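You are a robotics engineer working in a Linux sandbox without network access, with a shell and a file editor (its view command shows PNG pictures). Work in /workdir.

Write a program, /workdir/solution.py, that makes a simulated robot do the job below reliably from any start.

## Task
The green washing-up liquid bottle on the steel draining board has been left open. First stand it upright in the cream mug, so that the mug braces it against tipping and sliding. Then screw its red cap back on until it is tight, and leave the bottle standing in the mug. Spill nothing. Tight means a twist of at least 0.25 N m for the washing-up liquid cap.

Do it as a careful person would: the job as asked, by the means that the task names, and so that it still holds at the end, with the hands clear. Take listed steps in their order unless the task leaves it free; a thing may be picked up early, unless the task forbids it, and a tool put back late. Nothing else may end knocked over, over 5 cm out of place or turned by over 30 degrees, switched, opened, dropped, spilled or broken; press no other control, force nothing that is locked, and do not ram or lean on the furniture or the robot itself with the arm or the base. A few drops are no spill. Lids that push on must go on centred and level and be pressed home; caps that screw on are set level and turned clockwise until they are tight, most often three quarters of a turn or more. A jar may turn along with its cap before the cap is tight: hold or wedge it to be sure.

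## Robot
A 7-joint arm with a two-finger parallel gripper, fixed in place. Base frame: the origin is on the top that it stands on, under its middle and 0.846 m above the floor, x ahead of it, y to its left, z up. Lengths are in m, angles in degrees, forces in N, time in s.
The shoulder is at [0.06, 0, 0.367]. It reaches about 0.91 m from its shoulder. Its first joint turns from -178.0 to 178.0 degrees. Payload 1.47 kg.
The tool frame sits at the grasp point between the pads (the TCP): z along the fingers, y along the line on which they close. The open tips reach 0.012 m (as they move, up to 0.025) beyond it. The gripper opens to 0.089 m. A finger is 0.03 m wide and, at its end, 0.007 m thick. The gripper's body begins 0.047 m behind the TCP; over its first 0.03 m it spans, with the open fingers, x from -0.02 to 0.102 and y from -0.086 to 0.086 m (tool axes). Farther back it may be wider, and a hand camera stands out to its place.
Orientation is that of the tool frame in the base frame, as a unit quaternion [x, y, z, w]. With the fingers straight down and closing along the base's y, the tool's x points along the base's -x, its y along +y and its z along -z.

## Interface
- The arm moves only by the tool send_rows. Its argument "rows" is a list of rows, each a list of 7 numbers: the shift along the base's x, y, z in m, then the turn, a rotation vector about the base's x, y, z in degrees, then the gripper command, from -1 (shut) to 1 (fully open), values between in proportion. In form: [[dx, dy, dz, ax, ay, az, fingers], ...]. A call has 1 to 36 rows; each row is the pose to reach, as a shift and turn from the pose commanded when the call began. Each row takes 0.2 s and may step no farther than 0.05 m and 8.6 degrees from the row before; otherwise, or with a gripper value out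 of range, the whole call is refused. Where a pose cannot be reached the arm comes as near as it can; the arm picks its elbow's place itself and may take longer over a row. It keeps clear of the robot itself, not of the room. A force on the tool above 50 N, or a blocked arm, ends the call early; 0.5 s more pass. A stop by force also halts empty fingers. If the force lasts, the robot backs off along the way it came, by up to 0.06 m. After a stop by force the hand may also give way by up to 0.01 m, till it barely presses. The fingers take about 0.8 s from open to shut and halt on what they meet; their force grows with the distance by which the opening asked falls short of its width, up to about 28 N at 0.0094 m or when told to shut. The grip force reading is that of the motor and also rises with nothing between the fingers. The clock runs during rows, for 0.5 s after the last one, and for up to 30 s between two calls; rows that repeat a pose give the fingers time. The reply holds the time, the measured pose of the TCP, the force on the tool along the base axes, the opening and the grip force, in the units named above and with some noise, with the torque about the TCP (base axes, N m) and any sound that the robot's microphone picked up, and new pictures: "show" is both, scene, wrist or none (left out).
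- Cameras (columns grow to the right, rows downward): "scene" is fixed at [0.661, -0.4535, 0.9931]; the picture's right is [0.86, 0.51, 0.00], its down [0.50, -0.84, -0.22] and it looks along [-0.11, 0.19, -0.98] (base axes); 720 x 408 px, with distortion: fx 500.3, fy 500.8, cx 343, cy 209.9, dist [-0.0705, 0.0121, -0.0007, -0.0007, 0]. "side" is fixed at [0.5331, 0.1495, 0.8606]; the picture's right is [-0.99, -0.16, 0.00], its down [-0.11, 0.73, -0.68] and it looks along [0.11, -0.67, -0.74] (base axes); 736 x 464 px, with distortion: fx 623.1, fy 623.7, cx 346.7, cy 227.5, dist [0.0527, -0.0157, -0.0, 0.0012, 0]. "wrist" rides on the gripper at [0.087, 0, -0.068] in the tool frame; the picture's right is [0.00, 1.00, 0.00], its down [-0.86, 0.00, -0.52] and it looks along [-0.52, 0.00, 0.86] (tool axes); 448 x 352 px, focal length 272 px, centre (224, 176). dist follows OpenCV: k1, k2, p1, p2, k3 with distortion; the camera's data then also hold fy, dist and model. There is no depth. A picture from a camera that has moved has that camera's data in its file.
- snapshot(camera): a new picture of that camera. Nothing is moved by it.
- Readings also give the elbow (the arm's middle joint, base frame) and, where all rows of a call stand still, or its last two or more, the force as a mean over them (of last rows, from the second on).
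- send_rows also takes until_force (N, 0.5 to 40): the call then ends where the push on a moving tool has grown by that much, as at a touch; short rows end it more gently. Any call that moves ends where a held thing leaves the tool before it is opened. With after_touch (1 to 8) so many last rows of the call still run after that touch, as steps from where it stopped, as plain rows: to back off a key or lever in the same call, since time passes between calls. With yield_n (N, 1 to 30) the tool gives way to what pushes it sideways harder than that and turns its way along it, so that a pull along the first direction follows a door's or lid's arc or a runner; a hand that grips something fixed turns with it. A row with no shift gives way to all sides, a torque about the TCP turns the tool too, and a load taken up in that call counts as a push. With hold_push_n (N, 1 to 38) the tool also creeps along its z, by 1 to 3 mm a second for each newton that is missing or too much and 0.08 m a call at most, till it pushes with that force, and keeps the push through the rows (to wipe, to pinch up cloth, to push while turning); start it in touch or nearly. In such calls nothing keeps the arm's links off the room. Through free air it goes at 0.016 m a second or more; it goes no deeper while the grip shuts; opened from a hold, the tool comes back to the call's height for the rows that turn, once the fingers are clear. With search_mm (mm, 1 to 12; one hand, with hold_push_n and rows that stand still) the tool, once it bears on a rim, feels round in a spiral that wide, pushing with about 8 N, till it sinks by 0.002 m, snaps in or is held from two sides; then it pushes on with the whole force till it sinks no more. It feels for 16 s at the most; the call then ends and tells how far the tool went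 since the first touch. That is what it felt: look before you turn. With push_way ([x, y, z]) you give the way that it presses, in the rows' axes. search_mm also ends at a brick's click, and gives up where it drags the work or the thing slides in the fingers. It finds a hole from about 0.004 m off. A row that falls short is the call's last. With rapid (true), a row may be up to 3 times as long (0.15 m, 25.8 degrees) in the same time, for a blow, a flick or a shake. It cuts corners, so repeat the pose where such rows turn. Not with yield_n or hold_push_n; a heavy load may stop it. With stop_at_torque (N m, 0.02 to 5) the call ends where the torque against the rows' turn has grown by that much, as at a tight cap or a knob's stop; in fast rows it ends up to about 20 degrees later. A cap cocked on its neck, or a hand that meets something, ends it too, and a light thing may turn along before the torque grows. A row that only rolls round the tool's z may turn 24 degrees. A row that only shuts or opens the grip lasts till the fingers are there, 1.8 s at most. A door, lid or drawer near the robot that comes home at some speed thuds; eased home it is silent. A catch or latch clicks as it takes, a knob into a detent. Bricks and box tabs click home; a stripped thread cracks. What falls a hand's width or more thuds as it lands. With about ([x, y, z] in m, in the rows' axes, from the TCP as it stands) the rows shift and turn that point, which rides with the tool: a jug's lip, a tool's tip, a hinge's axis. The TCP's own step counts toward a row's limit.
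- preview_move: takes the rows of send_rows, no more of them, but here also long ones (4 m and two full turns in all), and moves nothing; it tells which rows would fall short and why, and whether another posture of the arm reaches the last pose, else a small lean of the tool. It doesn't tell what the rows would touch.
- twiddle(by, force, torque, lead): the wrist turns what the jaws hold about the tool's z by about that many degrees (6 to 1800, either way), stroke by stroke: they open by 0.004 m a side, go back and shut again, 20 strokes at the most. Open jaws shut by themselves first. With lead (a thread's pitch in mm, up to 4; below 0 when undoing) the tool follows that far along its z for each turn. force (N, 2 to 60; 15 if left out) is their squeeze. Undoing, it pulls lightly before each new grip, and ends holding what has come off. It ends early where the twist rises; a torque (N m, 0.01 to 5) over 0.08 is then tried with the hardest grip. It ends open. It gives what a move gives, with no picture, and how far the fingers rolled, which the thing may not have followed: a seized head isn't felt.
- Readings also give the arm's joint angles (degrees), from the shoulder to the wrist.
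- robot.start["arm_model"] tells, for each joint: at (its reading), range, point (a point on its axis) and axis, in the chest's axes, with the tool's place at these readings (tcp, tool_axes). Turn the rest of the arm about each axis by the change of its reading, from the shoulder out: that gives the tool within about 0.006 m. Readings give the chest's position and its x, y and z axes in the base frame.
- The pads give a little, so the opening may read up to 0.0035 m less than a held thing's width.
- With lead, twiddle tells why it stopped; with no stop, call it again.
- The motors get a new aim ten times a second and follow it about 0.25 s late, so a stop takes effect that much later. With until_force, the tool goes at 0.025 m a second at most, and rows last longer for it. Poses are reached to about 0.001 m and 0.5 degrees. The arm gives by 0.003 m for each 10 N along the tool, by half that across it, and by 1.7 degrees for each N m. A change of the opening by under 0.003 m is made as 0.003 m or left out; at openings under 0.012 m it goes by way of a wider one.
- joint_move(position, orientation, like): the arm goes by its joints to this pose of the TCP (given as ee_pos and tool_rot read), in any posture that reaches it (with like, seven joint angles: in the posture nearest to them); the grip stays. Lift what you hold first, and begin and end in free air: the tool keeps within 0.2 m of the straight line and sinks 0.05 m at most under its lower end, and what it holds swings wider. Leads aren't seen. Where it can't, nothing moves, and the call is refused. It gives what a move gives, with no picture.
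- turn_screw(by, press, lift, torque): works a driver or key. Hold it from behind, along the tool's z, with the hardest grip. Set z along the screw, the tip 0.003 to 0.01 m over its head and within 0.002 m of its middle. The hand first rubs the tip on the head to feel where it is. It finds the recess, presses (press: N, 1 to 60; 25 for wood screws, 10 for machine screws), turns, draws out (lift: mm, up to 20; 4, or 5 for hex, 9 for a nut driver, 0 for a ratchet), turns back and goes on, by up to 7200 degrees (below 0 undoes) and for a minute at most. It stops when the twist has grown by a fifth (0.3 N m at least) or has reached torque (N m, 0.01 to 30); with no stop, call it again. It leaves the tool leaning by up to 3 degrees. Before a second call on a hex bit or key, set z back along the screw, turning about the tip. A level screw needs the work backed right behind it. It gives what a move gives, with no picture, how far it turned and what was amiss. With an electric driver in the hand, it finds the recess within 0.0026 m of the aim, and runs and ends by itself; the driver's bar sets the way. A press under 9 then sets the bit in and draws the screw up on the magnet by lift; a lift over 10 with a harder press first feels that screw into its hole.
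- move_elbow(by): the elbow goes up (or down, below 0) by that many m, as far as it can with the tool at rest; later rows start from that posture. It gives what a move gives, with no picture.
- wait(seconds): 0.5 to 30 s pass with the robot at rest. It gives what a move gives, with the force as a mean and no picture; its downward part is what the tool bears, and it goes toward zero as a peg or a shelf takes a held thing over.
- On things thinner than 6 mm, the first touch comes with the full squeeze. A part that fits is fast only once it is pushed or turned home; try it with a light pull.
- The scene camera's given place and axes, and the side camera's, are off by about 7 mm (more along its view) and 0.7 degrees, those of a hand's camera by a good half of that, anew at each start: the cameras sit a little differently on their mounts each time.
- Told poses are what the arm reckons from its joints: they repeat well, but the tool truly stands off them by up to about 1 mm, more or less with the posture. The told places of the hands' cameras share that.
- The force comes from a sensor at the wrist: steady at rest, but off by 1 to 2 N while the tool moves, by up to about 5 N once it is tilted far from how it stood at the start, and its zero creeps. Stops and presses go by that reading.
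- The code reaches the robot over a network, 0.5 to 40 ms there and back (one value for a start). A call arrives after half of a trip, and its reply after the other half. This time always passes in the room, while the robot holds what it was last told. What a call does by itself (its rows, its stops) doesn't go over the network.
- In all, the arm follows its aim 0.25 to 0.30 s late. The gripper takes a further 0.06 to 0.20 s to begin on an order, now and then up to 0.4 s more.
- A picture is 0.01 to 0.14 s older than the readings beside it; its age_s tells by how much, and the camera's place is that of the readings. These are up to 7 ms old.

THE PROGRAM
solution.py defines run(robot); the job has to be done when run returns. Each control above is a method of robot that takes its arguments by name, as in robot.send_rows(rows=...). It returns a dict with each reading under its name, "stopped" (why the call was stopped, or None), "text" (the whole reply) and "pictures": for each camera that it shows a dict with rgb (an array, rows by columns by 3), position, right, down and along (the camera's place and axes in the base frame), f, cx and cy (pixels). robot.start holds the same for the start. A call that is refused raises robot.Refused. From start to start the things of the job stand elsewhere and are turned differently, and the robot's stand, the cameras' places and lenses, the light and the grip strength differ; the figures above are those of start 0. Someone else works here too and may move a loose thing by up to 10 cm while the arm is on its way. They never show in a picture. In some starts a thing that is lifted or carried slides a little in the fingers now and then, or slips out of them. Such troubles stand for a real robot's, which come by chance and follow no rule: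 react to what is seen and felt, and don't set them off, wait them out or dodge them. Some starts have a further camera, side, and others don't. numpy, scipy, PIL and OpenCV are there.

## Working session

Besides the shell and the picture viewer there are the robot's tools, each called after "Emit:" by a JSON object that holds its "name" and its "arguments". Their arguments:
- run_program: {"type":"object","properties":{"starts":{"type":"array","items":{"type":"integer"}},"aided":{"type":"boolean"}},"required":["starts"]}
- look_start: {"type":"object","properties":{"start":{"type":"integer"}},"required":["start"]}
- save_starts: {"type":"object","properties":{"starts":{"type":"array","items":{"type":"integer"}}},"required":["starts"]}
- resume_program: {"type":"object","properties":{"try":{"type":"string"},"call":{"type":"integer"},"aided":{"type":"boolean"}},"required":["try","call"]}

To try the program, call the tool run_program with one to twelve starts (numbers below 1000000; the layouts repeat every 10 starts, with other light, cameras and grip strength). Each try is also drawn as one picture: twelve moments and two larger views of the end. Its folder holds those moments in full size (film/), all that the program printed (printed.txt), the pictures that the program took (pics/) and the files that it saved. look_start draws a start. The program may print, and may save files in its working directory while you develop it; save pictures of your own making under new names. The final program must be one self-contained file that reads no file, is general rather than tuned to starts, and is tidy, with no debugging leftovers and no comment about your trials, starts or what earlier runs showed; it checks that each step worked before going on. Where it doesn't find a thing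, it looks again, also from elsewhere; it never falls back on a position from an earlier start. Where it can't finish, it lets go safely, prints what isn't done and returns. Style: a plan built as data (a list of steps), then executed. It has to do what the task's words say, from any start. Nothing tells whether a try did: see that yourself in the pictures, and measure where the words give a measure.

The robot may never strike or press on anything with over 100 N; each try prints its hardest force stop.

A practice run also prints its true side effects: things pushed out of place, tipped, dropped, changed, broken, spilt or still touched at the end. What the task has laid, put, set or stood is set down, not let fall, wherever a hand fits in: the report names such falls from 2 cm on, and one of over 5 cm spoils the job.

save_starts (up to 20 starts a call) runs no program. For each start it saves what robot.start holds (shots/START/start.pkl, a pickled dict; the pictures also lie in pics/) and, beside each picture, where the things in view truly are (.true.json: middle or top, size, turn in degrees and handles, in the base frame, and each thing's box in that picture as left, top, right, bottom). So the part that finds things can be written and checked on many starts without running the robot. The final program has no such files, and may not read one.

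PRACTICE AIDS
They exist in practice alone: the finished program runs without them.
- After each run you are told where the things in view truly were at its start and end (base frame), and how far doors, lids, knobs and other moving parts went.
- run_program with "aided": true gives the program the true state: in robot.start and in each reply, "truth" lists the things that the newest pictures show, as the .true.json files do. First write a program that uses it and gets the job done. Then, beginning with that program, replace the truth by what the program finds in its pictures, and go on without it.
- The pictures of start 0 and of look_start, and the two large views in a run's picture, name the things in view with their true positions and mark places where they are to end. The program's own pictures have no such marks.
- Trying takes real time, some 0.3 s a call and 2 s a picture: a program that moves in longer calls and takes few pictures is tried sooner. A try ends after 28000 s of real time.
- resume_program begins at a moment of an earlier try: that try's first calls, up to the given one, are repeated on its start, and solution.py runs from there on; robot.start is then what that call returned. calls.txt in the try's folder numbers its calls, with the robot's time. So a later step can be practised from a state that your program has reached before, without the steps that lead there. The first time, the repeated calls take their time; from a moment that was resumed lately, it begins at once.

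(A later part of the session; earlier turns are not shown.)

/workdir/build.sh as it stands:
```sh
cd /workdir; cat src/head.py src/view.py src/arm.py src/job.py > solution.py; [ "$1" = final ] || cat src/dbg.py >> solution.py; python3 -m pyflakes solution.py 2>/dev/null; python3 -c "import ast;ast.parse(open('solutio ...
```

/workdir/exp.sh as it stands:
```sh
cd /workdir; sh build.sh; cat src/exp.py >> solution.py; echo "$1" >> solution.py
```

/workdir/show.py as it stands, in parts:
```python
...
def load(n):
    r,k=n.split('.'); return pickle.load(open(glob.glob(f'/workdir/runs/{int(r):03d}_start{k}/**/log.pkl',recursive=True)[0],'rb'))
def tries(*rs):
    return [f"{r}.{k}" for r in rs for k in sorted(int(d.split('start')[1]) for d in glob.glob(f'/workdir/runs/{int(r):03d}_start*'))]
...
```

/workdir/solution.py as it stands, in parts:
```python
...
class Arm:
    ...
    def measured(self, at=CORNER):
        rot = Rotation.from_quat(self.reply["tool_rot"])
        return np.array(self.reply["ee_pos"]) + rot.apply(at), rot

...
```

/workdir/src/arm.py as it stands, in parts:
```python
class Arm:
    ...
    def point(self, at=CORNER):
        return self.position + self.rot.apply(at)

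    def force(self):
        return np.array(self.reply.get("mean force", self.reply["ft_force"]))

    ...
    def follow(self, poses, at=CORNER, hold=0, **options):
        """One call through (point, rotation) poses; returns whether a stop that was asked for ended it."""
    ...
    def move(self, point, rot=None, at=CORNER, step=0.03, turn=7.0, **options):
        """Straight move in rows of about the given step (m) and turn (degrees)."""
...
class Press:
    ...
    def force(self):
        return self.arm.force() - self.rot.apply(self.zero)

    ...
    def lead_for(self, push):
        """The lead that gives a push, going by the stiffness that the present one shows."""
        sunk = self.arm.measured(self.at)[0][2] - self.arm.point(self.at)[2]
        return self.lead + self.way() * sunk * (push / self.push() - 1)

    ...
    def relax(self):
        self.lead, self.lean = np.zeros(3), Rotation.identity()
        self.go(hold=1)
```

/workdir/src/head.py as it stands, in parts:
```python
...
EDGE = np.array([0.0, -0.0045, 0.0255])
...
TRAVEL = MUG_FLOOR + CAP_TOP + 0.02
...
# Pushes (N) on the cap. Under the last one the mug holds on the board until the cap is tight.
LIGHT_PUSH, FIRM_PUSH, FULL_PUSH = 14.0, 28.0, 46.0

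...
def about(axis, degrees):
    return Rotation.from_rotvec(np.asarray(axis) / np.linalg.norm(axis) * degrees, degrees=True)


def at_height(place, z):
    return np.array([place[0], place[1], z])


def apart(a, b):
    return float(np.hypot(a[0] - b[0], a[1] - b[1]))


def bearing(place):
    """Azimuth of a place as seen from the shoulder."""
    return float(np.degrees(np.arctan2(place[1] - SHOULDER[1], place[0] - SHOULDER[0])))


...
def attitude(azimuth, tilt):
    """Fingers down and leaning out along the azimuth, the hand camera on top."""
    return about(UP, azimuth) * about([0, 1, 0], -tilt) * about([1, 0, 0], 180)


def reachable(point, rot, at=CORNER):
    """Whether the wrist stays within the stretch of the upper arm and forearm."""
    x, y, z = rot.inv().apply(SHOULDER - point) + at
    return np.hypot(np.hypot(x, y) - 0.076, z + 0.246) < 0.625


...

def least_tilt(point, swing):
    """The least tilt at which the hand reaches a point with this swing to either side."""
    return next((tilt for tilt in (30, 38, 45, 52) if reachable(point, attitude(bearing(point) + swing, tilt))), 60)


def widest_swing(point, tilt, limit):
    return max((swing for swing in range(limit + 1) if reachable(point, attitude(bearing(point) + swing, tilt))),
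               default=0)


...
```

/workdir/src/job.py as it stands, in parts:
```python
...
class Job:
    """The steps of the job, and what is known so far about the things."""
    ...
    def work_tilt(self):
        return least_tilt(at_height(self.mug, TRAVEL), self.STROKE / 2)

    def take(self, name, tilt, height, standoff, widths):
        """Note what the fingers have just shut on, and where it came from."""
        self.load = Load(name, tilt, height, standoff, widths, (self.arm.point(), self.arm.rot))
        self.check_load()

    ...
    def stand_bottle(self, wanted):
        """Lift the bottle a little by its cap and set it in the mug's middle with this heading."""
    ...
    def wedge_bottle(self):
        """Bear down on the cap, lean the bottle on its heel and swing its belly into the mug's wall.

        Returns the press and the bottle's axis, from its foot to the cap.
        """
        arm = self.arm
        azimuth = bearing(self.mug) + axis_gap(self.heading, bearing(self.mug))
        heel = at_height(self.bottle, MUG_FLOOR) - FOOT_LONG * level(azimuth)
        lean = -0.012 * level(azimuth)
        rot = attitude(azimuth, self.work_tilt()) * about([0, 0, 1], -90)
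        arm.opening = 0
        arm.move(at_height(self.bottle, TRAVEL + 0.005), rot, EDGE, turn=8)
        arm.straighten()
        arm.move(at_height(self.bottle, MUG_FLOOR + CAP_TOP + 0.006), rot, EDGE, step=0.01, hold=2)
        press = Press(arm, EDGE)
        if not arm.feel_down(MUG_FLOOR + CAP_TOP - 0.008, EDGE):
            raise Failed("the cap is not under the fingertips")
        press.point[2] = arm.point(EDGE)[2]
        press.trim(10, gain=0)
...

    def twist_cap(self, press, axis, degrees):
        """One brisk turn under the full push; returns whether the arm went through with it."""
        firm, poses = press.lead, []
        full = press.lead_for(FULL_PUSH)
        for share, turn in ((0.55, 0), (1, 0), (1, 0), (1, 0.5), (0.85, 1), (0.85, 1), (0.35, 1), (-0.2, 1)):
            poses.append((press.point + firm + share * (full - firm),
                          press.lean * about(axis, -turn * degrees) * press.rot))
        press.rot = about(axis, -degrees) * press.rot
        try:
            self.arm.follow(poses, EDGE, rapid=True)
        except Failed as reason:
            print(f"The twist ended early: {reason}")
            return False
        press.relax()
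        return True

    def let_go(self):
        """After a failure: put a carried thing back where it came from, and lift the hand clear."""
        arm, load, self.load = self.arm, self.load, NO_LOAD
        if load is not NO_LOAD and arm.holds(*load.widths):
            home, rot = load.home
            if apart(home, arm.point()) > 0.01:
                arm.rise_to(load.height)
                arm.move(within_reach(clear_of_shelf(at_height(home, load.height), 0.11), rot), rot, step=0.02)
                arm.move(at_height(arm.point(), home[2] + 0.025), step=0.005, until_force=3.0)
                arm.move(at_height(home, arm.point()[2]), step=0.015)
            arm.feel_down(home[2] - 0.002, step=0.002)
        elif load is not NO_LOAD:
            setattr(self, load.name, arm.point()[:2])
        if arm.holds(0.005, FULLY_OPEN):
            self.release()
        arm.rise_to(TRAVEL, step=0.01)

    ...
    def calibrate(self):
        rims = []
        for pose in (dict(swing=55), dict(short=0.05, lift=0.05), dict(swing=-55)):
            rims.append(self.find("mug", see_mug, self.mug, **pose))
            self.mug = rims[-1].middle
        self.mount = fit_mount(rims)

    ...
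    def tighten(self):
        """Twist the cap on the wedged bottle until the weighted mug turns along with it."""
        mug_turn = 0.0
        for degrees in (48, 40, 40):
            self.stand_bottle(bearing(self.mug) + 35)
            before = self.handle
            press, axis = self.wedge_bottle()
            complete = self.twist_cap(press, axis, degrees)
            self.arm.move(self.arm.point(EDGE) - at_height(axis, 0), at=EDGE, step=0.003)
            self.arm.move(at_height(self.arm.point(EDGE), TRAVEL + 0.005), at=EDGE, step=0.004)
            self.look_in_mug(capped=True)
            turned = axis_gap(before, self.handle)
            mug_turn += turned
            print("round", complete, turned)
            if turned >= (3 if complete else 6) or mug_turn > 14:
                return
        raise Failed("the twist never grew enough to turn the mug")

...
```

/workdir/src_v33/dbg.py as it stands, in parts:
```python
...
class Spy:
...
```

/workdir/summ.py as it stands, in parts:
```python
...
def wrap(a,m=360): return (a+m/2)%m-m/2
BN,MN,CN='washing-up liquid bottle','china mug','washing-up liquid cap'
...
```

```bash
cd /workdir && cat > rounds.py <<'E'
from summ import *
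for n in tries(*sys.argv[1:]):
    L=load(n); turned=None; prev=None; out=[]
    for i,e in enumerate(L):
        t=e['truth']; who=e['who'] or ['']
        if BN in t and CN in t:
            cb=t[CN]['yaw']-t[BN]['yaw']
            if who[0]=='set_cap': turned=0
            elif turned is not None and prev is not None: turned-=wrap(cb-prev)
            prev=cb
            M=(t.get('mug') or t.get(MN) or {}).get('yaw',np.nan); B=t[BN]['yaw']
            if e['k'].get('rapid'):
                st=e['o']['stopped'] or ''
                out.append(f"[{i}] {last[0]:.0f}>{turned:.0f} B{wrap(B-last[2]):.0f} M{wrap(M-last[1]):.0f} F{last[3]:.1f}>{e['o']['ft_force'][2]:.1f} "+(f"r{st[15]}@{st.split(' at ')[1][:2]}" if ' at ' in st else st[:30]))
            last=(turned,M,B,e['o'].get('mean force',e['o'].get('ft_force',[0,0,0]))[2])
    print(n,' | '.join(out))
E
python3 rounds.py 46; python3 summ.py 46 | cut -c1-330;  python3 show.py 46.34 17 50
```

```text
46.20 [100] 254>266 B4 M0 F27.1>2.4 r5@53 | [123] 267>270 B-14 M-12 F27.2>4.0 r6@53
46.22 [91] 252>270 B-17 M-15 F27.4>25.7 
46.30 [99] 253>271 B6 M-3 F26.9>2.0 r5@56 | [123] 271>271 B-16 M-16 F26.9>2.5 r6@54
46.31 [93] 252>267 B7 M0 F26.4>3.9 r5@55 | [118] 267>270 B1 M0 F27.5>3.8 r7@52 | [143] 270>270 B6 M-1 F26.8>3.6 r6@53 | [166] 271>270 B7 M-6 F28.6>3.0 r5@57
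46.32 [92] 253>271 B-24 M-15 F28.3>27.2 
46.33 [101] 254>268 B6 M0 F28.0>3.5 r5@58 | [135] 269>270 B9 M0 F27.8>4.0 r5@59 | [161] 271>270 B5 M0 F26.6>2.1 r6@55 | [194] 271>270 B9 M0 F27.5>3.8 r5@62 | [220] 270>271 B9 M0 F27.9>2.9 r5@57 | [246] 270>270 B4 M-5 F28.3>1.8 r5@58
46.34 [126] 254>270 B-23 M-9 F26.7>25.1 
46.35 [92] 254>268 B8 M0 F27.2>5.1 r5@55 | [126] 268>270 B-5 M-4 F28.4>4.6 r6@51 | [160] 271>270 B-4 M-6 F28.4>5.4 r6@52
46.36 [93] 253>269 B8 M0 F27.2>2.8 r5@57 | [118] 269>269 B-4 M-5 F27.8>3.1 r5@57
46.37 [99] 254>266 B2 M0 F26.3>5.0 r5@56 | [123] 266>270 B-1 M-9 F28.1>4.6 r6@55
46.38 [90] 253>270 B-16 M-4 F26.7>26.4 
46.39 [99] 254>270 B7 M-3 F28.1>4.4 r5@58 | [123] 270>270 B-3 M-3 F27.6>3.7 r6@56 | [157] 270>270 B-3 M-8 F27.6>3.2 r6@56
46.20 calls 129 turned 249.0 270.0 mugturn -14.0 btilt 0 off [-5, -6] 22:B slid [2, -2, -4] t1
46.22 calls 97 turned 246.0 270.0 mugturn -15.0 btilt 0 off [-5, -9] 16:B slid [1, -1, -4] t1
46.30 calls 129 turned 246.0 271.0 mugturn -20.0 btilt 0 off [-5, -7] 
46.31 calls 172 turned 247.0 270.0 mugturn -7.0 btilt 0 off [-2, -4] 
46.32 calls 99 turned 248.0 271.0 mugturn -15.0 btilt 0 off [-5, -9] 
46.33 calls 254 turned 248.0 270.0 mugturn -8.0 btilt 0 off [-3, -7] 20:B slid [-1, 0, -17] t0
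46.34 calls 133 turned 249.0 270.0 mugturn -9.0 btilt 0 off [-5, -9] 21:B DROPPED from z0.168 to [730, -428, 143] t2; 31:B slid [2, 0, -7] t1; 35:let_go B moved [-45, -198, -1] t1; 36:let_go B moved [-1, 0, -98] t1; 37:let_go B moved [22, -22, 0] t1; 38:let_go B moved [1, 0, -18] t1
46.35 calls 166 turned 248.0 270.0 mugturn -10.0 btilt 0 off [-1, -8] 
46.36 calls 126 turned 245.0 269.0 mugturn -5.0 btilt 0 off [-4, -6] 
46.37 calls 130 turned 248.0 271.0 mugturn -9.0 btilt 0 off [-4, -7] 
46.38 calls 97 turned 248.0 270.0 mugturn -4.0 btilt 0 off [-3, -10] 
46.39 calls 164 turned 247.0 270.0 mugturn -14.0 btilt 0 off [-3, -7] 22:B slid [1, -1, -5] t2
17 37 pick_bot 741,-437,250 F0.7 w46.0  B 742,-437,143 134 | M 754,-209,59 145 | C 629,-332,60 135  
18 39 pick_bot 742,-437,211 F0.6 w46.0 * B 742,-437,143 134 | M 754,-209,59 145 | C 629,-332,60 135  
19 41 pick_bot 742,-437,211 F0.7 w17.9  B 741,-437,143 134 | M 754,-209,59 145 | C 629,-332,60 135  
20 42 pick_bot 742,-437,236 F-0.6 w17.9  B 742,-437,168 134 | M 754,-209,59 145 | C 629,-332,60 135  
21 44 pick_bot 709,-405,236 F0.4 w0.0  B 730,-428,143 134 t2 | M 754,-209,59 145 | C 629,-332,60 135 4: the held thing left the tool; th 
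22 45 let_go 709,-405,265 F0.4 w0.0  B 732,-427,143 134 | M 754,-209,59 145 | C 629,-332,60 135  
23 46 find_bot 675,-382,266 F0.6 w88.9 * B 732,-426,143 134 | M 754,-209,59 145 | C 629,-332,60 135  
24 48 find_bot 697,-405,265 F0.3 w88.9 * B 732,-426,143 134 | M 754,-209,59 145 | C 629,-332,60 135  
25 50 pick_bot 732,-426,250 F0.5 w46.0  B 732,-426,143 134 | M 754,-209,59 145 | C 629,-332,60 135  
26 52 pick_bot 731,-426,211 F0.7 w46.0 * B 732,-426,143 134 | M 754,-209,59 145 | C 629,-332,60 135  
27 53 pick_bot 732,-426,211 F0.5 w17.9  B 732,-426,143 135 | M 754,-209,59 145 | C 629,-332,60 135  
28 55 pick_bot 731,-426,236 F-0.4 w17.9  B 732,-426,168 135 | M 754,-209,59 145 | C 629,-332,60 135  
29 56 pick_bot 710,-405,235 F-0.5 w17.9  B 710,-404,168 134 | M 754,-209,59 145 | C 629,-332,60 135  
30 58 place_bo 710,-404,334 F-1.0 w17.9  B 710,-404,266 134 | M 754,-209,59 145 | C 629,-332,60 135  
31 61 place_bo 668,-183,334 F-0.3 w14.8 * B 670,-183,259 160 t1 | M 754,-209,59 145 | C 629,-332,60 135  
32 63 place_bo 755,-209,333 F-0.2 w14.8  B 758,-210,258 160 t1 | M 754,-209,59 145 | C 629,-332,60 135  
33 65 place_bo 755,-208,307 F-1.7 w14.8  B 756,-209,232 160 t1 | M 755,-209,59 145 | C 629,-332,60 135 8: the force on the tool changed by 
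34 66 let_go 755,-209,336 F-0.3 w14.8  B 757,-209,261 160 t1 | M 755,-209,59 145 | C 629,-332,60 135  
35 69 let_go 711,-405,335 F-0.9 w14.8  B 712,-407,260 131 t1 | M 755,-209,59 145 | C 629,-332,60 135  
36 73 let_go 710,-405,237 F-0.6 w14.8  B 711,-407,162 131 t1 | M 755,-209,59 145 | C 629,-332,60 135  
37 74 let_go 732,-427,237 F-0.1 w14.8  B 733,-429,162 131 t1 | M 755,-209,59 145 | C 629,-332,60 135  
38 78 let_go 732,-427,219 F1.3 w14.8  B 734,-429,144 131 t1 | M 755,-209,59 145 | C 629,-332,60 135 13: the force on the tool changed b 
39 79 let_go 732,-427,219 F0.7 w46.4  B 735,-430,143 131 | M 755,-209,59 145 | C 629,-332,60 135  
40 81 let_go 732,-427,265 F0.5 w46.4  B 735,-430,143 131 | M 755,-209,59 145 | C 629,-332,60 135  
41 82 find_bot 696,-404,264 F0.5 w88.9 * B 735,-430,143 131 | M 755,-209,59 145 | C 629,-332,60 135  
42 84 pick_bot 735,-430,250 F0.4 w45.6  B 735,-430,143 131 | M 755,-209,59 145 | C 629,-332,60 135  
43 86 pick_bot 735,-430,211 F0.3 w45.6 * B 735,-430,143 131 | M 755,-209,59 145 | C 629,-332,60 135  
44 87 pick_bot 735,-430,211 F0.4 w17.5  B 735,-430,143 131 | M 755,-209,59 145 | C 629,-332,60 135  
45 89 pick_bot 735,-430,236 F-0.4 w17.5  B 735,-430,168 131 | M 755,-209,59 145 | C 629,-332,60 135  
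46 90 pick_bot 710,-404,237 F-0.5 w17.5  B 710,-405,169 131 | M 755,-209,59 145 | C 629,-332,60 135  
47 92 place_bo 710,-404,333 F-0.6 w17.5  B 710,-404,265 131 | M 755,-209,59 145 | C 629,-332,60 135  
48 95 place_bo 666,-182,334 F-0.2 w16.0 * B 667,-182,264 163 t1 | M 755,-209,59 145 | C 629,-332,60 135  
49 97 place_bo 756,-209,334 F-0.5 w16.0  B 757,-209,264 163 t1 | M 755,-209,59 145 | C 629,-332,60 135  
50 101 place_bo 756,-209,247 F-0.2 w16.0  B 756,-209,177 163 t1 | M 755,-209,59 145 | C 629,-332,60 135  
```

```bash
cd /workdir && python3 - <<'E'
from show import *
for n in tries(46):
    L=load(n); i=next(i for i,e in enumerate(L) if 'wedge_bottle' in e['who']); t=L[i-1]['truth']
    print(n,i-1,end='; ')
E
cat > src/exp.py <<'E'

def twist2(self, press, axis, rows):
    firm, poses = press.lead, []
    for push, turn in rows:
        poses.append((press.point + press.lead_for(push), press.lean * about(axis, -turn) * press.rot))
    press.rot = about(axis, -turn) * press.rot
    try: self.arm.follow(poses, EDGE, rapid=True)
    except Failed as reason: return str(reason)[:70]
    f=press.force().round(1)
    press.relax()
    return f
def note(job,tag):
    t=job.robot.truth; B,C,M=t['washing-up liquid bottle'],t['washing-up liquid cap'],t['mug']
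    print(tag,'turned',(ZERO-C['yaw']+B['yaw'])%360,'B',B['yaw'],'t',B['tilt'],'M',M['yaw'])
def run(robot):
    global ZERO
    spy=Spy(robot); job=Job(spy); spy.snapshot(camera='wrist'); job.mug=np.array(spy.truth['washing-up liquid bottle']['centre'][:2]); job.calibrate()
    t=spy.truth; B,C=t['washing-up liquid bottle'],t['washing-up liquid cap']
    T=[(.7,-.247,246),(.706,-.178,247),(.792,-.206,248),(.638,-.242,248),(.754,-.209,249),(.824,-.17,248),(.634,-.247,245),(.648,-.274,248),(.718,-.18,248),(.674,-.209,247)]
    ZERO=min(T,key=lambda t:apart(t,job.mug))[2]+C['yaw']-B['yaw']
    for rows in ROUNDS:
        job.stand_bottle(bearing(job.mug) + 35)
        press, axis = job.wedge_bottle(); note(job,'jam')
        r=twist2(job,press,axis,rows); note(job,f'{rows}\n    {r}')
        job.arm.move(job.arm.point(EDGE) - at_height(axis, 0), at=EDGE, step=0.003)
        job.arm.move(at_height(job.arm.point(EDGE), TRAVEL + 0.005), at=EDGE, step=0.004)
def prof(F,step,n,end=0): return [(F/2+14,0),(F,0)]+[(F+end*(k+1)/n,step*(k+1)) for k in range(n)]+[(F+end,step*n),(34,step*n),(24,step*n)]
E
sh exp.sh "ROUNDS=[prof(46,8,5),prof(46,0,2),prof(49,0,2),prof(44,8,5),prof(44,13,3)]"
```

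```text
46.20 89; 46.22 80; 46.30 88; 46.31 82; 46.32 81; 46.33 91; 46.34 115; 46.35 81; 46.36 83; 46.37 89; 46.38 79; 46.39 89; 882 solution.py
```

Emit:
{"name": "resume_program", "arguments": {"try": "046_start33", "call": 91, "aided": true}}

```text
start 33: the program ran to its end; ended at 380 s after 114 calls; force stops 2, the hardest at 55 N; side effects: none; picture: runs/047_start33/film.png
truly, at the start (base frame, m): washing-up liquid bottle middle [0.811, -0.323, 0.143], turned 90.0 degrees; china mug top [0.638, -0.242, 0.059], turned 166.0 degrees
truly, at the end (base frame, m): washing-up liquid bottle middle [0.636, -0.249, 0.15], turned -8.0 degrees; china mug top [0.638, -0.243, 0.059], turned 163.0 degrees; washing-up liquid cap middle [0.636, -0.249, 0.237], turned 122.0 degrees; mug middle [0.621, -0.238, 0.099], turned 163.0 degrees
truly, parts that move: cold tap spout turns from 0 (shut) to 60 (open) degrees: 0 at the start, 0 to 0 on the way, 0 at the end; cold tap lever turns from 0 (shut) to 60 (open) degrees: -0 at the start, -0 to -0 on the way, -0 at the end; pedal bin lid turns from 0 (shut) to 75 (open) degrees: -0 at the start, -0 to -0 on the way, -0 at the end
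jam turned 252.0 B -14.0 t 3 M 165.0
[(37.0, 0), (46, 0), (46.0, 8), (46.0, 16), (46.0, 24), (46.0, 32), (46.0, 40), (46, 40), (34, 40), (24, 40)]
    [ 0.5 -0.5 26.2] turned 262.0 B -18.0 t 4 M 164.0
jam turned 262.0 B -17.0 t 3 M 164.0
[(37.0, 0), (46, 0), (46.0, 0), (46.0, 0), (46, 0), (34, 0), (24, 0)]
    [ 1.3 -0.3 24.2] turned 261.0 B -18.0 t 3 M 164.0
jam turned 262.0 B -17.0 t 2 M 164.0
[(38.5, 0), (49, 0), (49.0, 0), (49.0, 0), (49, 0), (34, 0), (24, 0)]
    [ 1.2 -0.4 23.1] turned 262.0 B -17.0 t 3 M 164.0
jam turned 262.0 B -17.0 t 2 M 163.0
[(36.0, 0), (44, 0), (44.0, 8), (44.0, 16), (44.0, 24), (44.0, 32), (44.0, 40), (44, 40), (34, 40), (24, 40)]
    stopped in row 9: the force on the tool passed its limit at 51 N (the  turned 262.0 B -19.0 t 2 M 163.0
jam turned 262.0 B -16.0 t 3 M 163.0
[(36.0, 0), (44, 0), (44.0, 13), (44.0, 26), (44.0, 39), (44, 39), (34, 39), (24, 39)]
    stopped in row 6: the force on the tool passed its limit at 55 N (the  turned 265.0 B -8.0 t 2 M 163.0
```

Emit:
{"name": "resume_program", "arguments": {"try": "046_start30", "call": 88, "aided": true}}

```text
start 30: the program ran to its end; ended at 412 s after 137 calls; force stops 1, the hardest at 52 N; side effects: none; picture: runs/048_start30/film.png
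truly, at the start (base frame, m): washing-up liquid bottle middle [0.733, -0.46, 0.143], turned -173.0 degrees; china mug top [0.7, -0.247, 0.059], turned -152.0 degrees
truly, at the end (base frame, m): washing-up liquid bottle middle [0.695, -0.266, 0.15], turned -27.0 degrees; china mug top [0.7, -0.257, 0.059], turned -176.0 degrees; washing-up liquid cap middle [0.695, -0.266, 0.237], turned 93.0 degrees; mug middle [0.682, -0.259, 0.099], turned -176.0 degrees
truly, parts that move: pedal bin lid turns from 0 (shut) to 75 (open) degrees: -0 at the start, -0 to -0 on the way, -0 at the end
jam turned 253.0 B -10.0 t 3 M -152.0
[(37.0, 0), (46, 0), (46.0, 8), (46.0, 16), (46.0, 24), (46.0, 32), (46.0, 40), (46, 40), (34, 40), (24, 40)]
    stopped in row 9: the force on the tool passed its limit at 52 N (the  turned 266.0 B -18.0 t 3 M -158.0
jam turned 266.0 B -16.0 t 3 M -158.0
[(37.0, 0), (46, 0), (46.0, 0), (46.0, 0), (46, 0), (34, 0), (24, 0)]
    [ 2.3  0.3 24. ] turned 266.0 B -16.0 t 3 M -158.0
jam turned 267.0 B -8.0 t 3 M -158.0
[(38.5, 0), (49, 0), (49.0, 0), (49.0, 0), (49, 0), (34, 0), (24, 0)]
    [ 2.7  0.2 24.2] turned 266.0 B -9.0 t 3 M -158.0
jam turned 266.0 B -12.0 t 3 M -159.0
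[(36.0, 0), (44, 0), (44.0, 8), (44.0, 16), (44.0, 24), (44.0, 32), (44.0, 40), (44, 40), (34, 40), (24, 40)]
    [ 2.9 -1.3 26.4] turned 267.0 B -21.0 t 3 M -164.0
jam turned 267.0 B -9.0 t 3 M -164.0
[(36.0, 0), (44, 0), (44.0, 13), (44.0, 26), (44.0, 39), (44, 39), (34, 39), (24, 39)]
    [ 3.  -2.2 27.1] turned 271.0 B -27.0 t 3 M -176.0
```

```bash
cd /workdir && python3 - <<'E'
from show import *
for n in tries(46):
    L=load(n)
    for i,e in enumerate(L):
        if e['k'].get('rapid'):
            def d(o):
                R=Rot.from_quat(o['tool_rot']); z=R.apply([0,0,1]); p=o['ee_pos']
                return 'sw%.0f ti%.0f '%(np.degrees(np.arctan2(z[1],z[0])-np.arctan2(p[1],p[0]-.06)),np.degrees(np.arccos(-z[2])))+str([round(v) for v in o['joint angles']])
            st=e['o']['stopped'] or ''
            print(n,d(L[i-1]['o']),'->',d(e['o']),'dt%.1f'%(e['o']['t']-L[i-1]['o']['t']),(f"r{st[15]}@{st.split(' at ')[1][:2]}" if ' at ' in st else 'ok'))
E
```

```text
46.20 sw0 ti30 [-23, 25, 1, 107, -1, 18, -89] -> sw-9 ti32 [-8, 25, -13, 108, -1, 16, -74] dt1.5 r5@53
46.20 sw3 ti30 [-21, 25, -2, 107, 6, 18, -98] -> sw-24 ti31 [8, 30, -31, 104, 0, 23, -54] dt1.7 r6@53
46.22 sw3 ti30 [-24, 39, 8, 85, -6, 27, -90] -> sw-41 ti29 [3, 47, -23, 70, -6, 45, -34] dt2.3 ok
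46.30 sw6 ti30 [-27, 25, 5, 107, 4, 18, -100] -> sw-6 ti33 [-7, 26, -15, 108, 6, 15, -82] dt1.5 r5@56
46.30 sw5 ti30 [-18, 25, -4, 106, 13, 19, -105] -> sw-21 ti31 [10, 30, -34, 104, 6, 21, -61] dt1.7 r6@54
46.31 sw6 ti30 [-15, 22, -1, 110, 12, 18, -106] -> sw-1 ti33 [-3, 22, -13, 112, 13, 13, -95] dt1.5 r5@55
46.31 sw3 ti30 [-15, 22, -2, 110, 7, 17, -98] -> sw-27 ti30 [17, 28, -34, 106, -2, 24, -48] dt1.8 r7@52
46.31 sw2 ti30 [-20, 22, 3, 111, 0, 17, -92] -> sw-12 ti32 [0, 23, -16, 111, -5, 16, -65] dt1.6 r6@53
46.31 sw3 ti30 [-15, 22, -2, 111, 7, 17, -99] -> sw-8 ti32 [4, 24, -21, 112, 8, 15, -82] dt1.5 r5@57
46.32 sw5 ti30 [-20, 39, 3, 84, 2, 27, -98] -> sw-40 ti29 [7, 48, -30, 71, 1, 44, -40] dt2.3 ok
46.33 sw4 ti30 [-14, 15, -9, 121, 15, 14, -105] -> sw-5 ti32 [2, 17, -24, 122, 13, 11, -90] dt1.5 r5@58
46.33 sw3 ti30 [-5, 16, -18, 121, 22, 14, -110] -> sw-5 ti32 [10, 18, -32, 121, 21, 12, -96] dt1.5 r5@59
46.33 sw3 ti30 [-24, 15, 1, 122, 5, 13, -98] -> sw-12 ti32 [3, 17, -26, 121, -3, 12, -67] dt1.6 r6@55
46.33 sw3 ti30 [-10, 16, -13, 121, 18, 14, -107] -> sw-2 ti32 [0, 17, -23, 122, 18, 11, -98] dt1.4 r5@62
46.33 sw5 ti31 [-12, 16, -12, 120, 20, 14, -111] -> sw-3 ti32 [2, 17, -25, 121, 18, 12, -97] dt1.5 r5@57
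46.33 sw5 ti31 [-9, 16, -15, 120, 22, 15, -113] -> sw-4 ti32 [6, 18, -29, 122, 21, 12, -98] dt1.5 r5@58
46.34 sw4 ti30 [-23, 32, 6, 95, -1, 22, -95] -> sw-40 ti29 [11, 41, -32, 84, -1, 38, -38] dt2.2 ok
46.35 sw3 ti38 [-11, 40, -2, 86, 10, 16, -100] -> sw-6 ti40 [0, 41, -15, 88, 11, 13, -86] dt1.5 r5@55
46.35 sw2 ti38 [-9, 40, -5, 86, 14, 16, -102] -> sw-12 ti40 [8, 43, -24, 87, 12, 15, -77] dt1.6 r6@51
46.35 sw6 ti38 [-13, 40, 0, 86, 14, 16, -108] -> sw-15 ti40 [9, 44, -27, 85, 12, 17, -72] dt1.6 r6@52
46.36 sw4 ti31 [-15, 15, -9, 121, 16, 14, -107] -> sw-2 ti32 [-3, 16, -20, 122, 14, 11, -94] dt1.5 r5@57
46.36 sw4 ti30 [-12, 15, -12, 121, 17, 14, -108] -> sw-5 ti32 [4, 17, -27, 122, 16, 11, -93] dt1.6 r5@57
46.37 sw4 ti30 [-22, 19, -4, 116, 10, 15, -102] -> sw-4 ti33 [-7, 20, -18, 117, 11, 12, -89] dt1.5 r5@56
46.37 sw4 ti30 [-13, 19, -13, 116, 20, 16, -110] -> sw-13 ti32 [10, 23, -35, 116, 13, 15, -78] dt1.7 r6@55
46.38 sw5 ti30 [-27, 25, 11, 107, -3, 18, -94] -> sw-39 ti29 [16, 32, -33, 98, -5, 34, -36] dt2.2 ok
46.39 sw3 ti30 [-16, 19, -4, 116, 8, 15, -99] -> sw-6 ti32 [0, 20, -20, 117, 7, 13, -83] dt1.5 r5@58
46.39 sw4 ti30 [-7, 20, -13, 115, 19, 16, -109] -> sw-14 ti32 [17, 24, -36, 114, 12, 16, -75] dt1.7 r6@56
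46.39 sw2 ti30 [-11, 19, -9, 115, 12, 16, -102] -> sw-9 ti32 [6, 21, -25, 116, 8, 14, -80] dt1.6 r6@56
```

```bash
cd /workdir && python3 - <<'E'
s=open('src/head.py').read()
a=s.index("def least_tilt"); b=s.index("def widest_swing")
s=s[:a]+'''def least_tilt(point, swing, tilts=(30, 38, 45, 52)):
    """The least of the tilts at which the hand reaches a point with this swing to either side."""
    return next((tilt for tilt in tilts if reachable(point, attitude(bearing(point) + swing, tilt))), 60)


'''+s[b:]
open('src/head.py','w').write(s)
s=open('src/job.py').read()
s=s.replace("""        rot = attitude(azimuth, self.work_tilt()) * about([0, 0, 1], -90)
""","""        tilt = least_tilt(at_height(self.mug, TRAVEL), 42, range(10, 60, 2))
        rot = attitude(azimuth, tilt) * about([0, 0, 1], -90)
""")
open('src/job.py','w').write(s)
s=open('src/exp.py').read()
s=s.replace("note(job,'jam')","note(job,'jam %s k%.2f'%([round(v) for v in job.arm.reply['joint angles']],press.push()/1000/(job.arm.measured(EDGE)[0][2]-job.arm.point(EDGE)[2])))").replace("f'{rows}\\n    {r}'","f'  {rows[2:-3]} {r}'")
open('src/exp.py','w').write(s)
E
sh exp.sh "ROUNDS=[prof(45,24,2),prof(47,24,2)]"; python3 -c "
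import solution as S,numpy as np
for m in [(.7,-.247),(.706,-.178),(.792,-.206),(.638,-.242),(.754,-.209),(.824,-.17),(.634,-.247),(.648,-.274),(.718,-.18),(.674,-.209),(.9,-.2)]: print(m,S.least_tilt(S.at_height(m,S.TRAVEL),42,range(0,60,2)))"
```

```text
883 solution.py
(0.7, -0.247) 6
(0.706, -0.178) 2
(0.792, -0.206) 28
(0.638, -0.242) 0
(0.754, -0.209) 16
(0.824, -0.17) 34
(0.634, -0.247) 0
(0.648, -0.274) 0
(0.718, -0.18) 6
(0.674, -0.209) 0
(0.9, -0.2) 60
```

Emit:
{"name": "resume_program", "arguments": {"try": "046_start33", "call": 91, "aided": true}}

```text
start 33: the program ran to its end; ended at 253 s after 43 calls; force stops 0; side effects: none; picture: runs/049_start33/film.png
truly, at the start (base frame, m): washing-up liquid bottle middle [0.811, -0.323, 0.143], turned 90.0 degrees; china mug top [0.638, -0.242, 0.059], turned 166.0 degrees
truly, at the end (base frame, m): washing-up liquid bottle middle [0.633, -0.258, 0.15], turned -31.0 degrees; china mug top [0.638, -0.249, 0.059], turned 147.0 degrees; washing-up liquid cap middle [0.633, -0.258, 0.237], turned 96.0 degrees; mug middle [0.623, -0.24, 0.099], turned 147.0 degrees
jam [-33, 24, 11, 98, -5, 48, -91] k1.11 turned 251.0 B -14.0 t 3 M 166.0
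  [(45.0, 24), (45.0, 48)] [ 1.  -0.8 24.7] turned 266.0 B -27.0 t 3 M 155.0
jam [-39, 25, 17, 97, -9, 48, -87] k1.09 turned 266.0 B -20.0 t 3 M 155.0
  [(47.0, 24), (47.0, 48)] [ 0.8 -1.1 24.2] turned 269.0 B -31.0 t 3 M 147.0
```

Emit:
{"name": "resume_program", "arguments": {"try": "046_start30", "call": 88, "aided": true}}

```text
start 30: the program ran to its end; ended at 249 s after 43 calls; force stops 0; side effects: none; picture: runs/050_start30/film.png
truly, at the start (base frame, m): washing-up liquid bottle middle [0.733, -0.46, 0.143], turned -173.0 degrees; china mug top [0.7, -0.247, 0.059], turned -152.0 degrees
truly, at the end (base frame, m): washing-up liquid bottle middle [0.695, -0.264, 0.15], turned -37.0 degrees; china mug top [0.701, -0.256, 0.059], turned -172.0 degrees; washing-up liquid cap middle [0.695, -0.264, 0.237], turned 83.0 degrees; mug middle [0.683, -0.258, 0.099], turned -172.0 degrees
jam [-30, 37, 10, 78, -6, 55, -91] k0.99 turned 252.0 B -10.0 t 3 M -152.0
  [(45.0, 24), (45.0, 48)] [ 2.4 -0.9 24.7] turned 270.0 B -24.0 t 3 M -163.0
jam [-33, 38, 15, 76, -10, 56, -88] k1.02 turned 269.0 B -10.0 t 3 M -163.0
  [(47.0, 24), (47.0, 48)] [ 2.5 -1.6 24.5] turned 271.0 B -37.0 t 2 M -172.0
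```

Emit:
{"name": "resume_program", "arguments": {"try": "046_start35", "call": 81, "aided": true}}

```text
start 35: the program crashed; ended at 173 s after 5 calls; force stops 0; side effects: none; picture: runs/051_start35/film.png
truly, at the start (base frame, m): washing-up liquid bottle middle [0.66, -0.39, 0.143], turned 26.0 degrees; china mug top [0.824, -0.17, 0.059], turned -44.0 degrees
truly, at the end (base frame, m): washing-up liquid bottle middle [0.823, -0.17, 0.15], turned -157.0 degrees; china mug top [0.824, -0.17, 0.059], turned -45.0 degrees; washing-up liquid cap middle [0.823, -0.17, 0.237], turned 162.0 degrees; mug middle [0.837, -0.183, 0.099], turned -45.0 degrees; cold tap spout middle [1.196, -0.156, 0.273], turned to 0.0 degrees (shut 0.0, open 60.0)
truly, parts that move: cold tap spout turns from 0 (shut) to 60 (open) degrees: 0 at the start, 0 to 0 on the way, 0 at the end; cold tap lever turns from 0 (shut) to 60 (open) degrees: -0 at the start, -0 to -0 on the way, -0 at the end
Traceback (most recent call last):
  File "solution.py", line 900, in run
    spy=Spy(robot); job=Job(spy); spy.snapshot(camera='wrist'); job.mug=np.array(spy.truth['washing-up liquid bottle']['centre'][:2]); job.calibrate()
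                                                                                                                                       ~~~~~~~~~~~~~^^
  File "solution.py", line 703, in calibrate
    self.mount = fit_mount(rims)
                 ~~~~~~~~~^^^^^^
  File "solution.py", line 315, in fit_mount
    raise Failed("the views of the mug disagree")
<run_path>.Failed: the views of the mug disagree
```

```bash
cd /workdir && python3 - <<'E'
s=open('src/exp.py').read()
s=s.replace("; job.calibrate()\n","\n    try: job.calibrate()\n    except Failed: job.calibrate()\n")
open('src/exp.py','w').write(s)
E
cat > exp.sh <<'E'
cd /workdir; sh build.sh; cat src/exp.py >> solution.py; echo "$1" >> solution.py; [ -z "$2" ] || sed -i "$2" solution.py
E
sh exp.sh "ROUNDS=[prof(48,25,2),prof(49,25,2)]" 's/goal = self.mug - 0.001/goal = self.mug + 0.003/; s/(FIRM_PUSH, 22), (FIRM_PUSH, 12)/(FIRM_PUSH, 18), (FIRM_PUSH, 10)/; s/max() > 5:/max() > 50:/'
```

```text
883 solution.py
```

Emit:
{"name": "resume_program", "arguments": {"try": "046_start33", "call": 91, "aided": true}}

```text
start 33: the program ran to its end; ended at 265 s after 51 calls; force stops 0; side effects: none; picture: runs/052_start33/film.png
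truly, at the start (base frame, m): washing-up liquid bottle middle [0.811, -0.323, 0.143], turned 90.0 degrees; china mug top [0.638, -0.242, 0.059], turned 166.0 degrees
truly, at the end (base frame, m): washing-up liquid bottle middle [0.635, -0.249, 0.15], turned -36.0 degrees; china mug top [0.638, -0.242, 0.059], turned 165.0 degrees; washing-up liquid cap middle [0.635, -0.249, 0.237], turned 96.0 degrees; mug middle [0.62, -0.237, 0.099], turned 165.0 degrees
jam [-30, 25, 7, 97, -1, 48, -98] k1.09 turned 250.0 B -4.0 t 3 M 166.0
  [(48.0, 25), (48.0, 50)] [ 1.7 -0.5 24.3] turned 263.0 B -20.0 t 2 M 165.0
jam [-34, 25, 12, 97, -4, 49, -95] k1.13 turned 263.0 B -6.0 t 3 M 165.0
  [(49.0, 25), (49.0, 50)] [ 0.8 -0.6 23.5] turned 264.0 B -36.0 t 2 M 165.0
```

Emit:
{"name": "resume_program", "arguments": {"try": "046_start35", "call": 81, "aided": true}}

```text
start 35: the program ran to its end; ended at 265 s after 59 calls; force stops 2, the hardest at 53 N; side effects: none; picture: runs/053_start35/film.png
truly, at the start (base frame, m): washing-up liquid bottle middle [0.66, -0.39, 0.143], turned 26.0 degrees; china mug top [0.824, -0.17, 0.059], turned -44.0 degrees
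truly, at the end (base frame, m): washing-up liquid bottle middle [0.823, -0.177, 0.15], turned 175.0 degrees; china mug top [0.824, -0.17, 0.059], turned -45.0 degrees; washing-up liquid cap middle [0.823, -0.177, 0.237], turned 111.0 degrees; mug middle [0.837, -0.183, 0.099], turned -45.0 degrees; cold tap spout middle [1.196, -0.156, 0.273], turned to 0.0 degrees (shut 0.0, open 60.0); cold tap lever middle [1.194, -0.248, 0.109], turned to -0.0 degrees (shut 0.0, open 60.0)
truly, parts that move: cold tap spout turns from 0 (shut) to 60 (open) degrees: 0 at the start, 0 to 0 on the way, 0 at the end; cold tap lever turns from 0 (shut) to 60 (open) degrees: -0 at the start, -0 to -0 on the way, -0 at the end
jam [-12, 42, -3, 80, 13, 24, -107] k0.83 turned 250.0 B 175.0 t 3 M -45.0
  [(48.0, 25), (48.0, 50)] stopped in row 4: the force on the tool passed its limit at 52 N (the  turned 265.0 B 177.0 t 2 M -45.0
jam [-9, 42, -6, 80, 13, 24, -104] k0.82 turned 266.0 B 173.0 t 3 M -45.0
  [(49.0, 25), (49.0, 50)] stopped in row 4: the force on the tool passed its limit at 53 N (the  turned 271.0 B 175.0 t 2 M -45.0
```

```bash
cd /workdir && python3 - <<'E'
s=open('src/job.py').read()
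a=s.index("    def twist_cap("); b=s.index("    def let_go(")
s=s[:a]+'''    def twist_cap(self, press, axis, degrees):
        """One brisk turn under the full push; returns whether the arm went through with it.

        The more the hand is tilted, the more the push surges as it swings round, so it is eased by that much.
        """
        full = FULL_PUSH - 0.14 * self.press_tilt()
        half = (FIRM_PUSH + full) / 2
        course = [(half, 0), (full, 0), (full, 0.5), (full, 1), (full, 1), (half, 1), (FIRM_PUSH - 4, 1)]
        poses = [(press.point + press.lead_for(push), press.lean * about(axis, -share * degrees) * press.rot)
                 for push, share in course]
        press.rot = about(axis, -degrees) * press.rot
        try:
            self.arm.follow(poses, EDGE, rapid=True)
        except Failed as reason:
            print(f"The twist ended early: {reason}")
            return False
        press.relax()
        return True

'''+s[b:]
s=s.replace("""        tilt = least_tilt(at_height(self.mug, TRAVEL), 42, range(10, 60, 2))
        rot = attitude(azimuth, tilt) * about""","""        rot = attitude(azimuth, self.press_tilt()) * about""")
s=s.replace("    def take(",'''    def press_tilt(self):
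        return least_tilt(at_height(self.mug, TRAVEL), self.STROKE / 2, range(10, 60, 2))

    def take(''')
s=s.replace("(48, 40, 40)","(50, 44, 44)")
open('src/job.py','w').write(s)
s=open('src/head.py').read()
s=s.replace("14.0, 28.0, 46.0","14.0, 28.0, 49.8")
open('src/head.py','w').write(s)
E
sh build.sh
```

```text
888 solution.py
```

Emit:
{"name": "run_program", "arguments": {"starts": [40,41,42,43,44,45,46,47,48,49,33,35], "aided": true}}

```text
start 40: the program ran to its end; ended at 83 s after 45 calls; force stops 0; side effects: none; picture: runs/054_start40/film.png
truly, at the start (base frame, m): washing-up liquid bottle middle [0.733, -0.46, 0.143], turned -173.0 degrees; china mug top [0.7, -0.247, 0.059], turned -152.0 degrees
truly, at the end (base frame, m): washing-up liquid bottle middle [0.732, -0.46, 0.143], turned 149.0 degrees; china mug top [0.7, -0.247, 0.059], turned -152.0 degrees; washing-up liquid cap middle [0.594, -0.368, 0.06], turned 135.0 degrees; mug middle [0.684, -0.256, 0.099], turned -152.0 degrees; narrow sink cloth middle [0.746, -0.718, 0.14], its own corners [[0.778, -0.741, 0.082], [0.734, -0.691, 0.08], [0.714, -0.698, 0.086], [0.761, -0.743, 0.08]], 13% lying open; artificial trailing plant middle [0.682, -0.732, 0.314], turned 135.0 degrees
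Could not pick up the bottle: the bottle is not between the fingers
Could not pick up the bottle: the bottle is not between the fingers
Could not pick up the bottle: the bottle is not between the fingers
Could not pick up the bottle: the bottle is not between the fingers
Could not pick up the bottle: the bottle is not between the fingers
Could not pick up the bottle: the bottle is not between the fingers
Could not pick up the bottle: the bottle is not between the fingers
Could not pick up the bottle: the bottle is not between the fingers
Not done: pick up the bottle; stand the bottle in the mug; see the bottle standing in the mug; pick up the cap; set the cap on the neck; screw the cap down; tighten the cap; leave the bottle upright and take the hand away

start 41: the program ran to its end; ended at 192 s after 97 calls; force stops 0; side effects: none; picture: runs/054_start41/film.png
truly, at the start (base frame, m): washing-up liquid bottle middle [0.757, -0.431, 0.143], turned -177.0 degrees; china mug top [0.706, -0.178, 0.059], turned 69.0 degrees
truly, at the end (base frame, m): washing-up liquid bottle middle [0.705, -0.189, 0.15], turned -9.0 degrees; washing-up liquid cap middle [0.705, -0.189, 0.237], turned 121.0 degrees; mug middle [0.713, -0.163, 0.099], turned 66.0 degrees
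round True 3.0
The bottle stands in the mug with its cap tight.

start 42: the program ran to its end; ended at 197 s after 98 calls; force stops 0; side effects: none; picture: runs/054_start42/film.png
truly, at the start (base frame, m): washing-up liquid bottle middle [0.614, -0.235, 0.143], turned 144.0 degrees; china mug top [0.792, -0.206, 0.059], turned -179.0 degrees
truly, at the end (base frame, m): washing-up liquid bottle middle [0.788, -0.22, 0.15], turned -29.0 degrees; washing-up liquid cap middle [0.788, -0.22, 0.237], turned 98.0 degrees; mug middle [0.775, -0.208, 0.099], turned 171.0 degrees
truly, parts that move: cold tap spout turns from 0 (shut) to 60 (open) degrees: 0 at the start, 0 to 0 on the way, 0 at the end; cold tap lever turns from 0 (shut) to 60 (open) degrees: -0 at the start, -0 to -0 on the way, -0 at the end
round True 10.0
The bottle stands in the mug with its cap tight.

start 43: the program ran to its end; ended at 208 s after 105 calls; force stops 1, the hardest at 52 N; side effects: none; picture: runs/054_start43/film.png
truly, at the start (base frame, m): washing-up liquid bottle middle [0.811, -0.323, 0.143], turned 90.0 degrees; china mug top [0.638, -0.242, 0.059], turned 166.0 degrees
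truly, at the end (base frame, m): washing-up liquid bottle middle [0.634, -0.256, 0.15], turned -29.0 degrees; washing-up liquid cap middle [0.634, -0.256, 0.237], turned 92.0 degrees; mug middle [0.623, -0.24, 0.099], turned 150.0 degrees
truly, parts that move: cold tap spout turns from 0 (shut) to 60 (open) degrees: 0 at the start, 0 to 0 on the way, 0 at the end; cold tap lever turns from 0 (shut) to 60 (open) degrees: -0 at the start, -0 to -0 on the way, -0 at the end
The twist ended early: stopped in row 6: the force on the tool passed its limit at 52 N (the readings are from after the stop); the commanded pose is now the measured one
round False 16.0
The bottle stands in the mug with its cap tight.

start 44: the program ran to its end; ended at 207 s after 103 calls; force stops 0; side effects: none; picture: runs/054_start44/film.png
truly, at the start (base frame, m): washing-up liquid bottle middle [0.742, -0.437, 0.143], turned 58.0 degrees; china mug top [0.754, -0.209, 0.059], turned 145.0 degrees; washing-up liquid cap middle [0.629, -0.332, 0.06], turned 135.0 degrees
truly, at the end (base frame, m): washing-up liquid bottle middle [0.753, -0.225, 0.15], turned 156.0 degrees; washing-up liquid cap middle [0.753, -0.225, 0.237], turned 89.0 degrees; mug middle [0.746, -0.202, 0.099], turned 127.0 degrees
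truly, parts that move: cold tap spout turns from 0 (shut) to 60 (open) degrees: 0 at the start, 0 to 0 on the way, 0 at the end
round True 17.0
The bottle stands in the mug with its cap tight.

start 45: the program ran to its end; ended at 91 s after 38 calls; force stops 0; side effects: none; picture: runs/054_start45/film.png
truly, at the start (base frame, m): washing-up liquid bottle middle [0.66, -0.39, 0.143], turned 26.0 degrees; china mug top [0.824, -0.17, 0.059], turned -44.0 degrees; washing-up liquid cap middle [0.629, -0.332, 0.06], turned 135.0 degrees
truly, at the end (base frame, m): washing-up liquid bottle middle [0.66, -0.39, 0.143], turned 26.0 degrees; china mug top [0.824, -0.17, 0.059], turned -44.0 degrees; washing-up liquid cap middle [0.629, -0.332, 0.06], turned 135.0 degrees; mug middle [0.837, -0.183, 0.099], turned -44.0 degrees; narrow sink cloth middle [0.781, -0.682, 0.14], its own corners [[0.813, -0.706, 0.082], [0.77, -0.655, 0.08], [0.749, -0.662, 0.086], [0.797, -0.708, 0.08]], 13% lying open; artificial trailing plant middle [0.717, -0.697, 0.314], turned 135.0 degrees
truly, parts that move: cold tap spout turns from 0 (shut) to 60 (open) degrees: 0 at the start, 0 to 0 on the way, 0 at the end
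Could not pick up the bottle: the bottle is not between the fingers
Could not pick up the bottle: the bottle is not between the fingers
Could not pick up the bottle: the bottle is not between the fingers
Could not pick up the bottle: the bottle is not between the fingers
Could not pick up the bottle: the bottle is not between the fingers
Could not pick up the bottle: the bottle is not between the fingers
Could not pick up the bottle: the bottle is not between the fingers
Could not pick up the bottle: the bottle is not between the fingers
Not done: pick up the bottle; stand the bottle in the mug; see the bottle standing in the mug; pick up the cap; set the cap on the neck; screw the cap down; tighten the cap; leave the bottle upright and take the hand away

start 46: the program ran to its end; ended at 325 s after 170 calls; force stops 1, the hardest at 53 N; side effects: none; picture: runs/054_start46/film.png
truly, at the start (base frame, m): washing-up liquid bottle middle [0.795, -0.409, 0.143], turned 156.0 degrees; china mug top [0.634, -0.247, 0.059], turned -67.0 degrees
truly, at the end (base frame, m): washing-up liquid bottle middle [0.629, -0.256, 0.15], turned -41.0 degrees; washing-up liquid cap middle [0.629, -0.256, 0.237], turned 64.0 degrees; mug middle [0.64, -0.265, 0.099], turned -71.0 degrees
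truly, parts that move: cold tap lever turns from 0 (shut) to 60 (open) degrees: -0 at the start, -0 to -0 on the way, -0 at the end; cold tap spout turns from 0 (shut) to 60 (open) degrees: 0 at the start, 0 to 0 on the way, 0 at the end
The twist ended early: stopped in row 5: the force on the tool passed its limit at 53 N (the readings are from after the stop); the commanded pose is now the measured one
round False 0.0
round True 0.0
round True 3.0
The bottle stands in the mug with its cap tight.

start 47: the program ran to its end; ended at 210 s after 105 calls; force stops 0; side effects: none; picture: runs/054_start47/film.png
truly, at the start (base frame, m): washing-up liquid bottle middle [0.648, -0.507, 0.143], turned 50.0 degrees; china mug top [0.648, -0.274, 0.059], turned 74.0 degrees
truly, at the end (base frame, m): washing-up liquid bottle middle [0.643, -0.29, 0.15], turned -35.0 degrees; china mug top [0.649, -0.282, 0.059], turned 55.0 degrees; washing-up liquid cap middle [0.643, -0.29, 0.237], turned 41.0 degrees; mug middle [0.659, -0.267, 0.099], turned 55.0 degrees
round True 19.0
The bottle stands in the mug with its cap tight.

start 48: the program ran to its end; ended at 191 s after 95 calls; force stops 0; side effects: none; picture: runs/054_start48/film.png
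truly, at the start (base frame, m): washing-up liquid bottle middle [0.641, -0.24, 0.143], turned 11.0 degrees; china mug top [0.718, -0.18, 0.059], turned 31.0 degrees; mug middle [0.733, -0.171, 0.099], turned 31.0 degrees
truly, at the end (base frame, m): washing-up liquid bottle middle [0.715, -0.192, 0.15], turned 162.0 degrees; washing-up liquid cap middle [0.715, -0.192, 0.237], turned 108.0 degrees; mug middle [0.734, -0.174, 0.099], turned 27.0 degrees
truly, parts that move: cold tap spout turns from 0 (shut) to 60 (open) degrees: 0 at the start, 0 to 0 on the way, 0 at the end; pedal bin lid turns from 0 (shut) to 75 (open) degrees: -0 at the start, -0 to -0 on the way, -0 at the end
round True 5.0
The bottle stands in the mug with its cap tight.

start 49: the program ran to its end; ended at 206 s after 104 calls; force stops 0; side effects: none; picture: runs/054_start49/film.png
truly, at the start (base frame, m): washing-up liquid bottle middle [0.707, -0.379, 0.143], turned -109.0 degrees; china mug top [0.674, -0.209, 0.059], turned 108.0 degrees
truly, at the end (base frame, m): washing-up liquid bottle middle [0.672, -0.222, 0.15], turned 156.0 degrees; china mug top [0.675, -0.212, 0.059], turned 99.0 degrees; washing-up liquid cap middle [0.672, -0.222, 0.237], turned 96.0 degrees; mug middle [0.673, -0.195, 0.099], turned 99.0 degrees
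truly, parts that move: pedal bin lid turns from 0 (shut) to 75 (open) degrees: -0 at the start, -0 to -0 on the way, -0 at the end
round True 9.0
The bottle stands in the mug with its cap tight.

start 33: the program ran to its end; ended at 306 s after 162 calls; force stops 1, the hardest at 51 N; side effects: none; picture: runs/054_start33/film.png
truly, at the start (base frame, m): washing-up liquid bottle middle [0.811, -0.323, 0.143], turned 90.0 degrees; china mug top [0.638, -0.242, 0.059], turned 166.0 degrees
truly, at the end (base frame, m): washing-up liquid bottle middle [0.634, -0.255, 0.15], turned -21.0 degrees; washing-up liquid cap middle [0.634, -0.255, 0.237], turned 101.0 degrees; mug middle [0.621, -0.238, 0.099], turned 158.0 degrees
truly, parts that move: cold tap spout turns from 0 (shut) to 60 (open) degrees: 0 at the start, 0 to 0 on the way, 0 at the end; cold tap lever turns from 0 (shut) to 60 (open) degrees: -0 at the start, -0 to -0 on the way, -0 at the end
round True 0.0
The twist ended early: stopped in row 6: the force on the tool passed its limit at 51 N (the readings are from after the stop); the commanded pose is now the measured one
round False 3.0
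round True 4.0
The bottle stands in the mug with its cap tight.

start 35: the program ran to its end; ended at 200 s after 100 calls; force stops 0; side effects: none; picture: runs/054_start35/film.png
truly, at the start (base frame, m): washing-up liquid bottle middle [0.66, -0.39, 0.143], turned 26.0 degrees; china mug top [0.824, -0.17, 0.059], turned -44.0 degrees
truly, at the end (base frame, m): washing-up liquid bottle middle [0.821, -0.185, 0.15], turned 155.0 degrees; washing-up liquid cap middle [0.821, -0.185, 0.237], turned 92.0 degrees; mug middle [0.835, -0.19, 0.099], turned -56.0 degrees
truly, parts that move: cold tap spout turns from 0 (shut) to 60 (open) degrees: 0 at the start, 0 to 0 on the way, 0 at the end; cold tap lever turns from 0 (shut) to 60 (open) degrees: -0 at the start, -0 to -0 on the way, -0 at the end
round True 12.0
The bottle stands in the mug with its cap tight.
```

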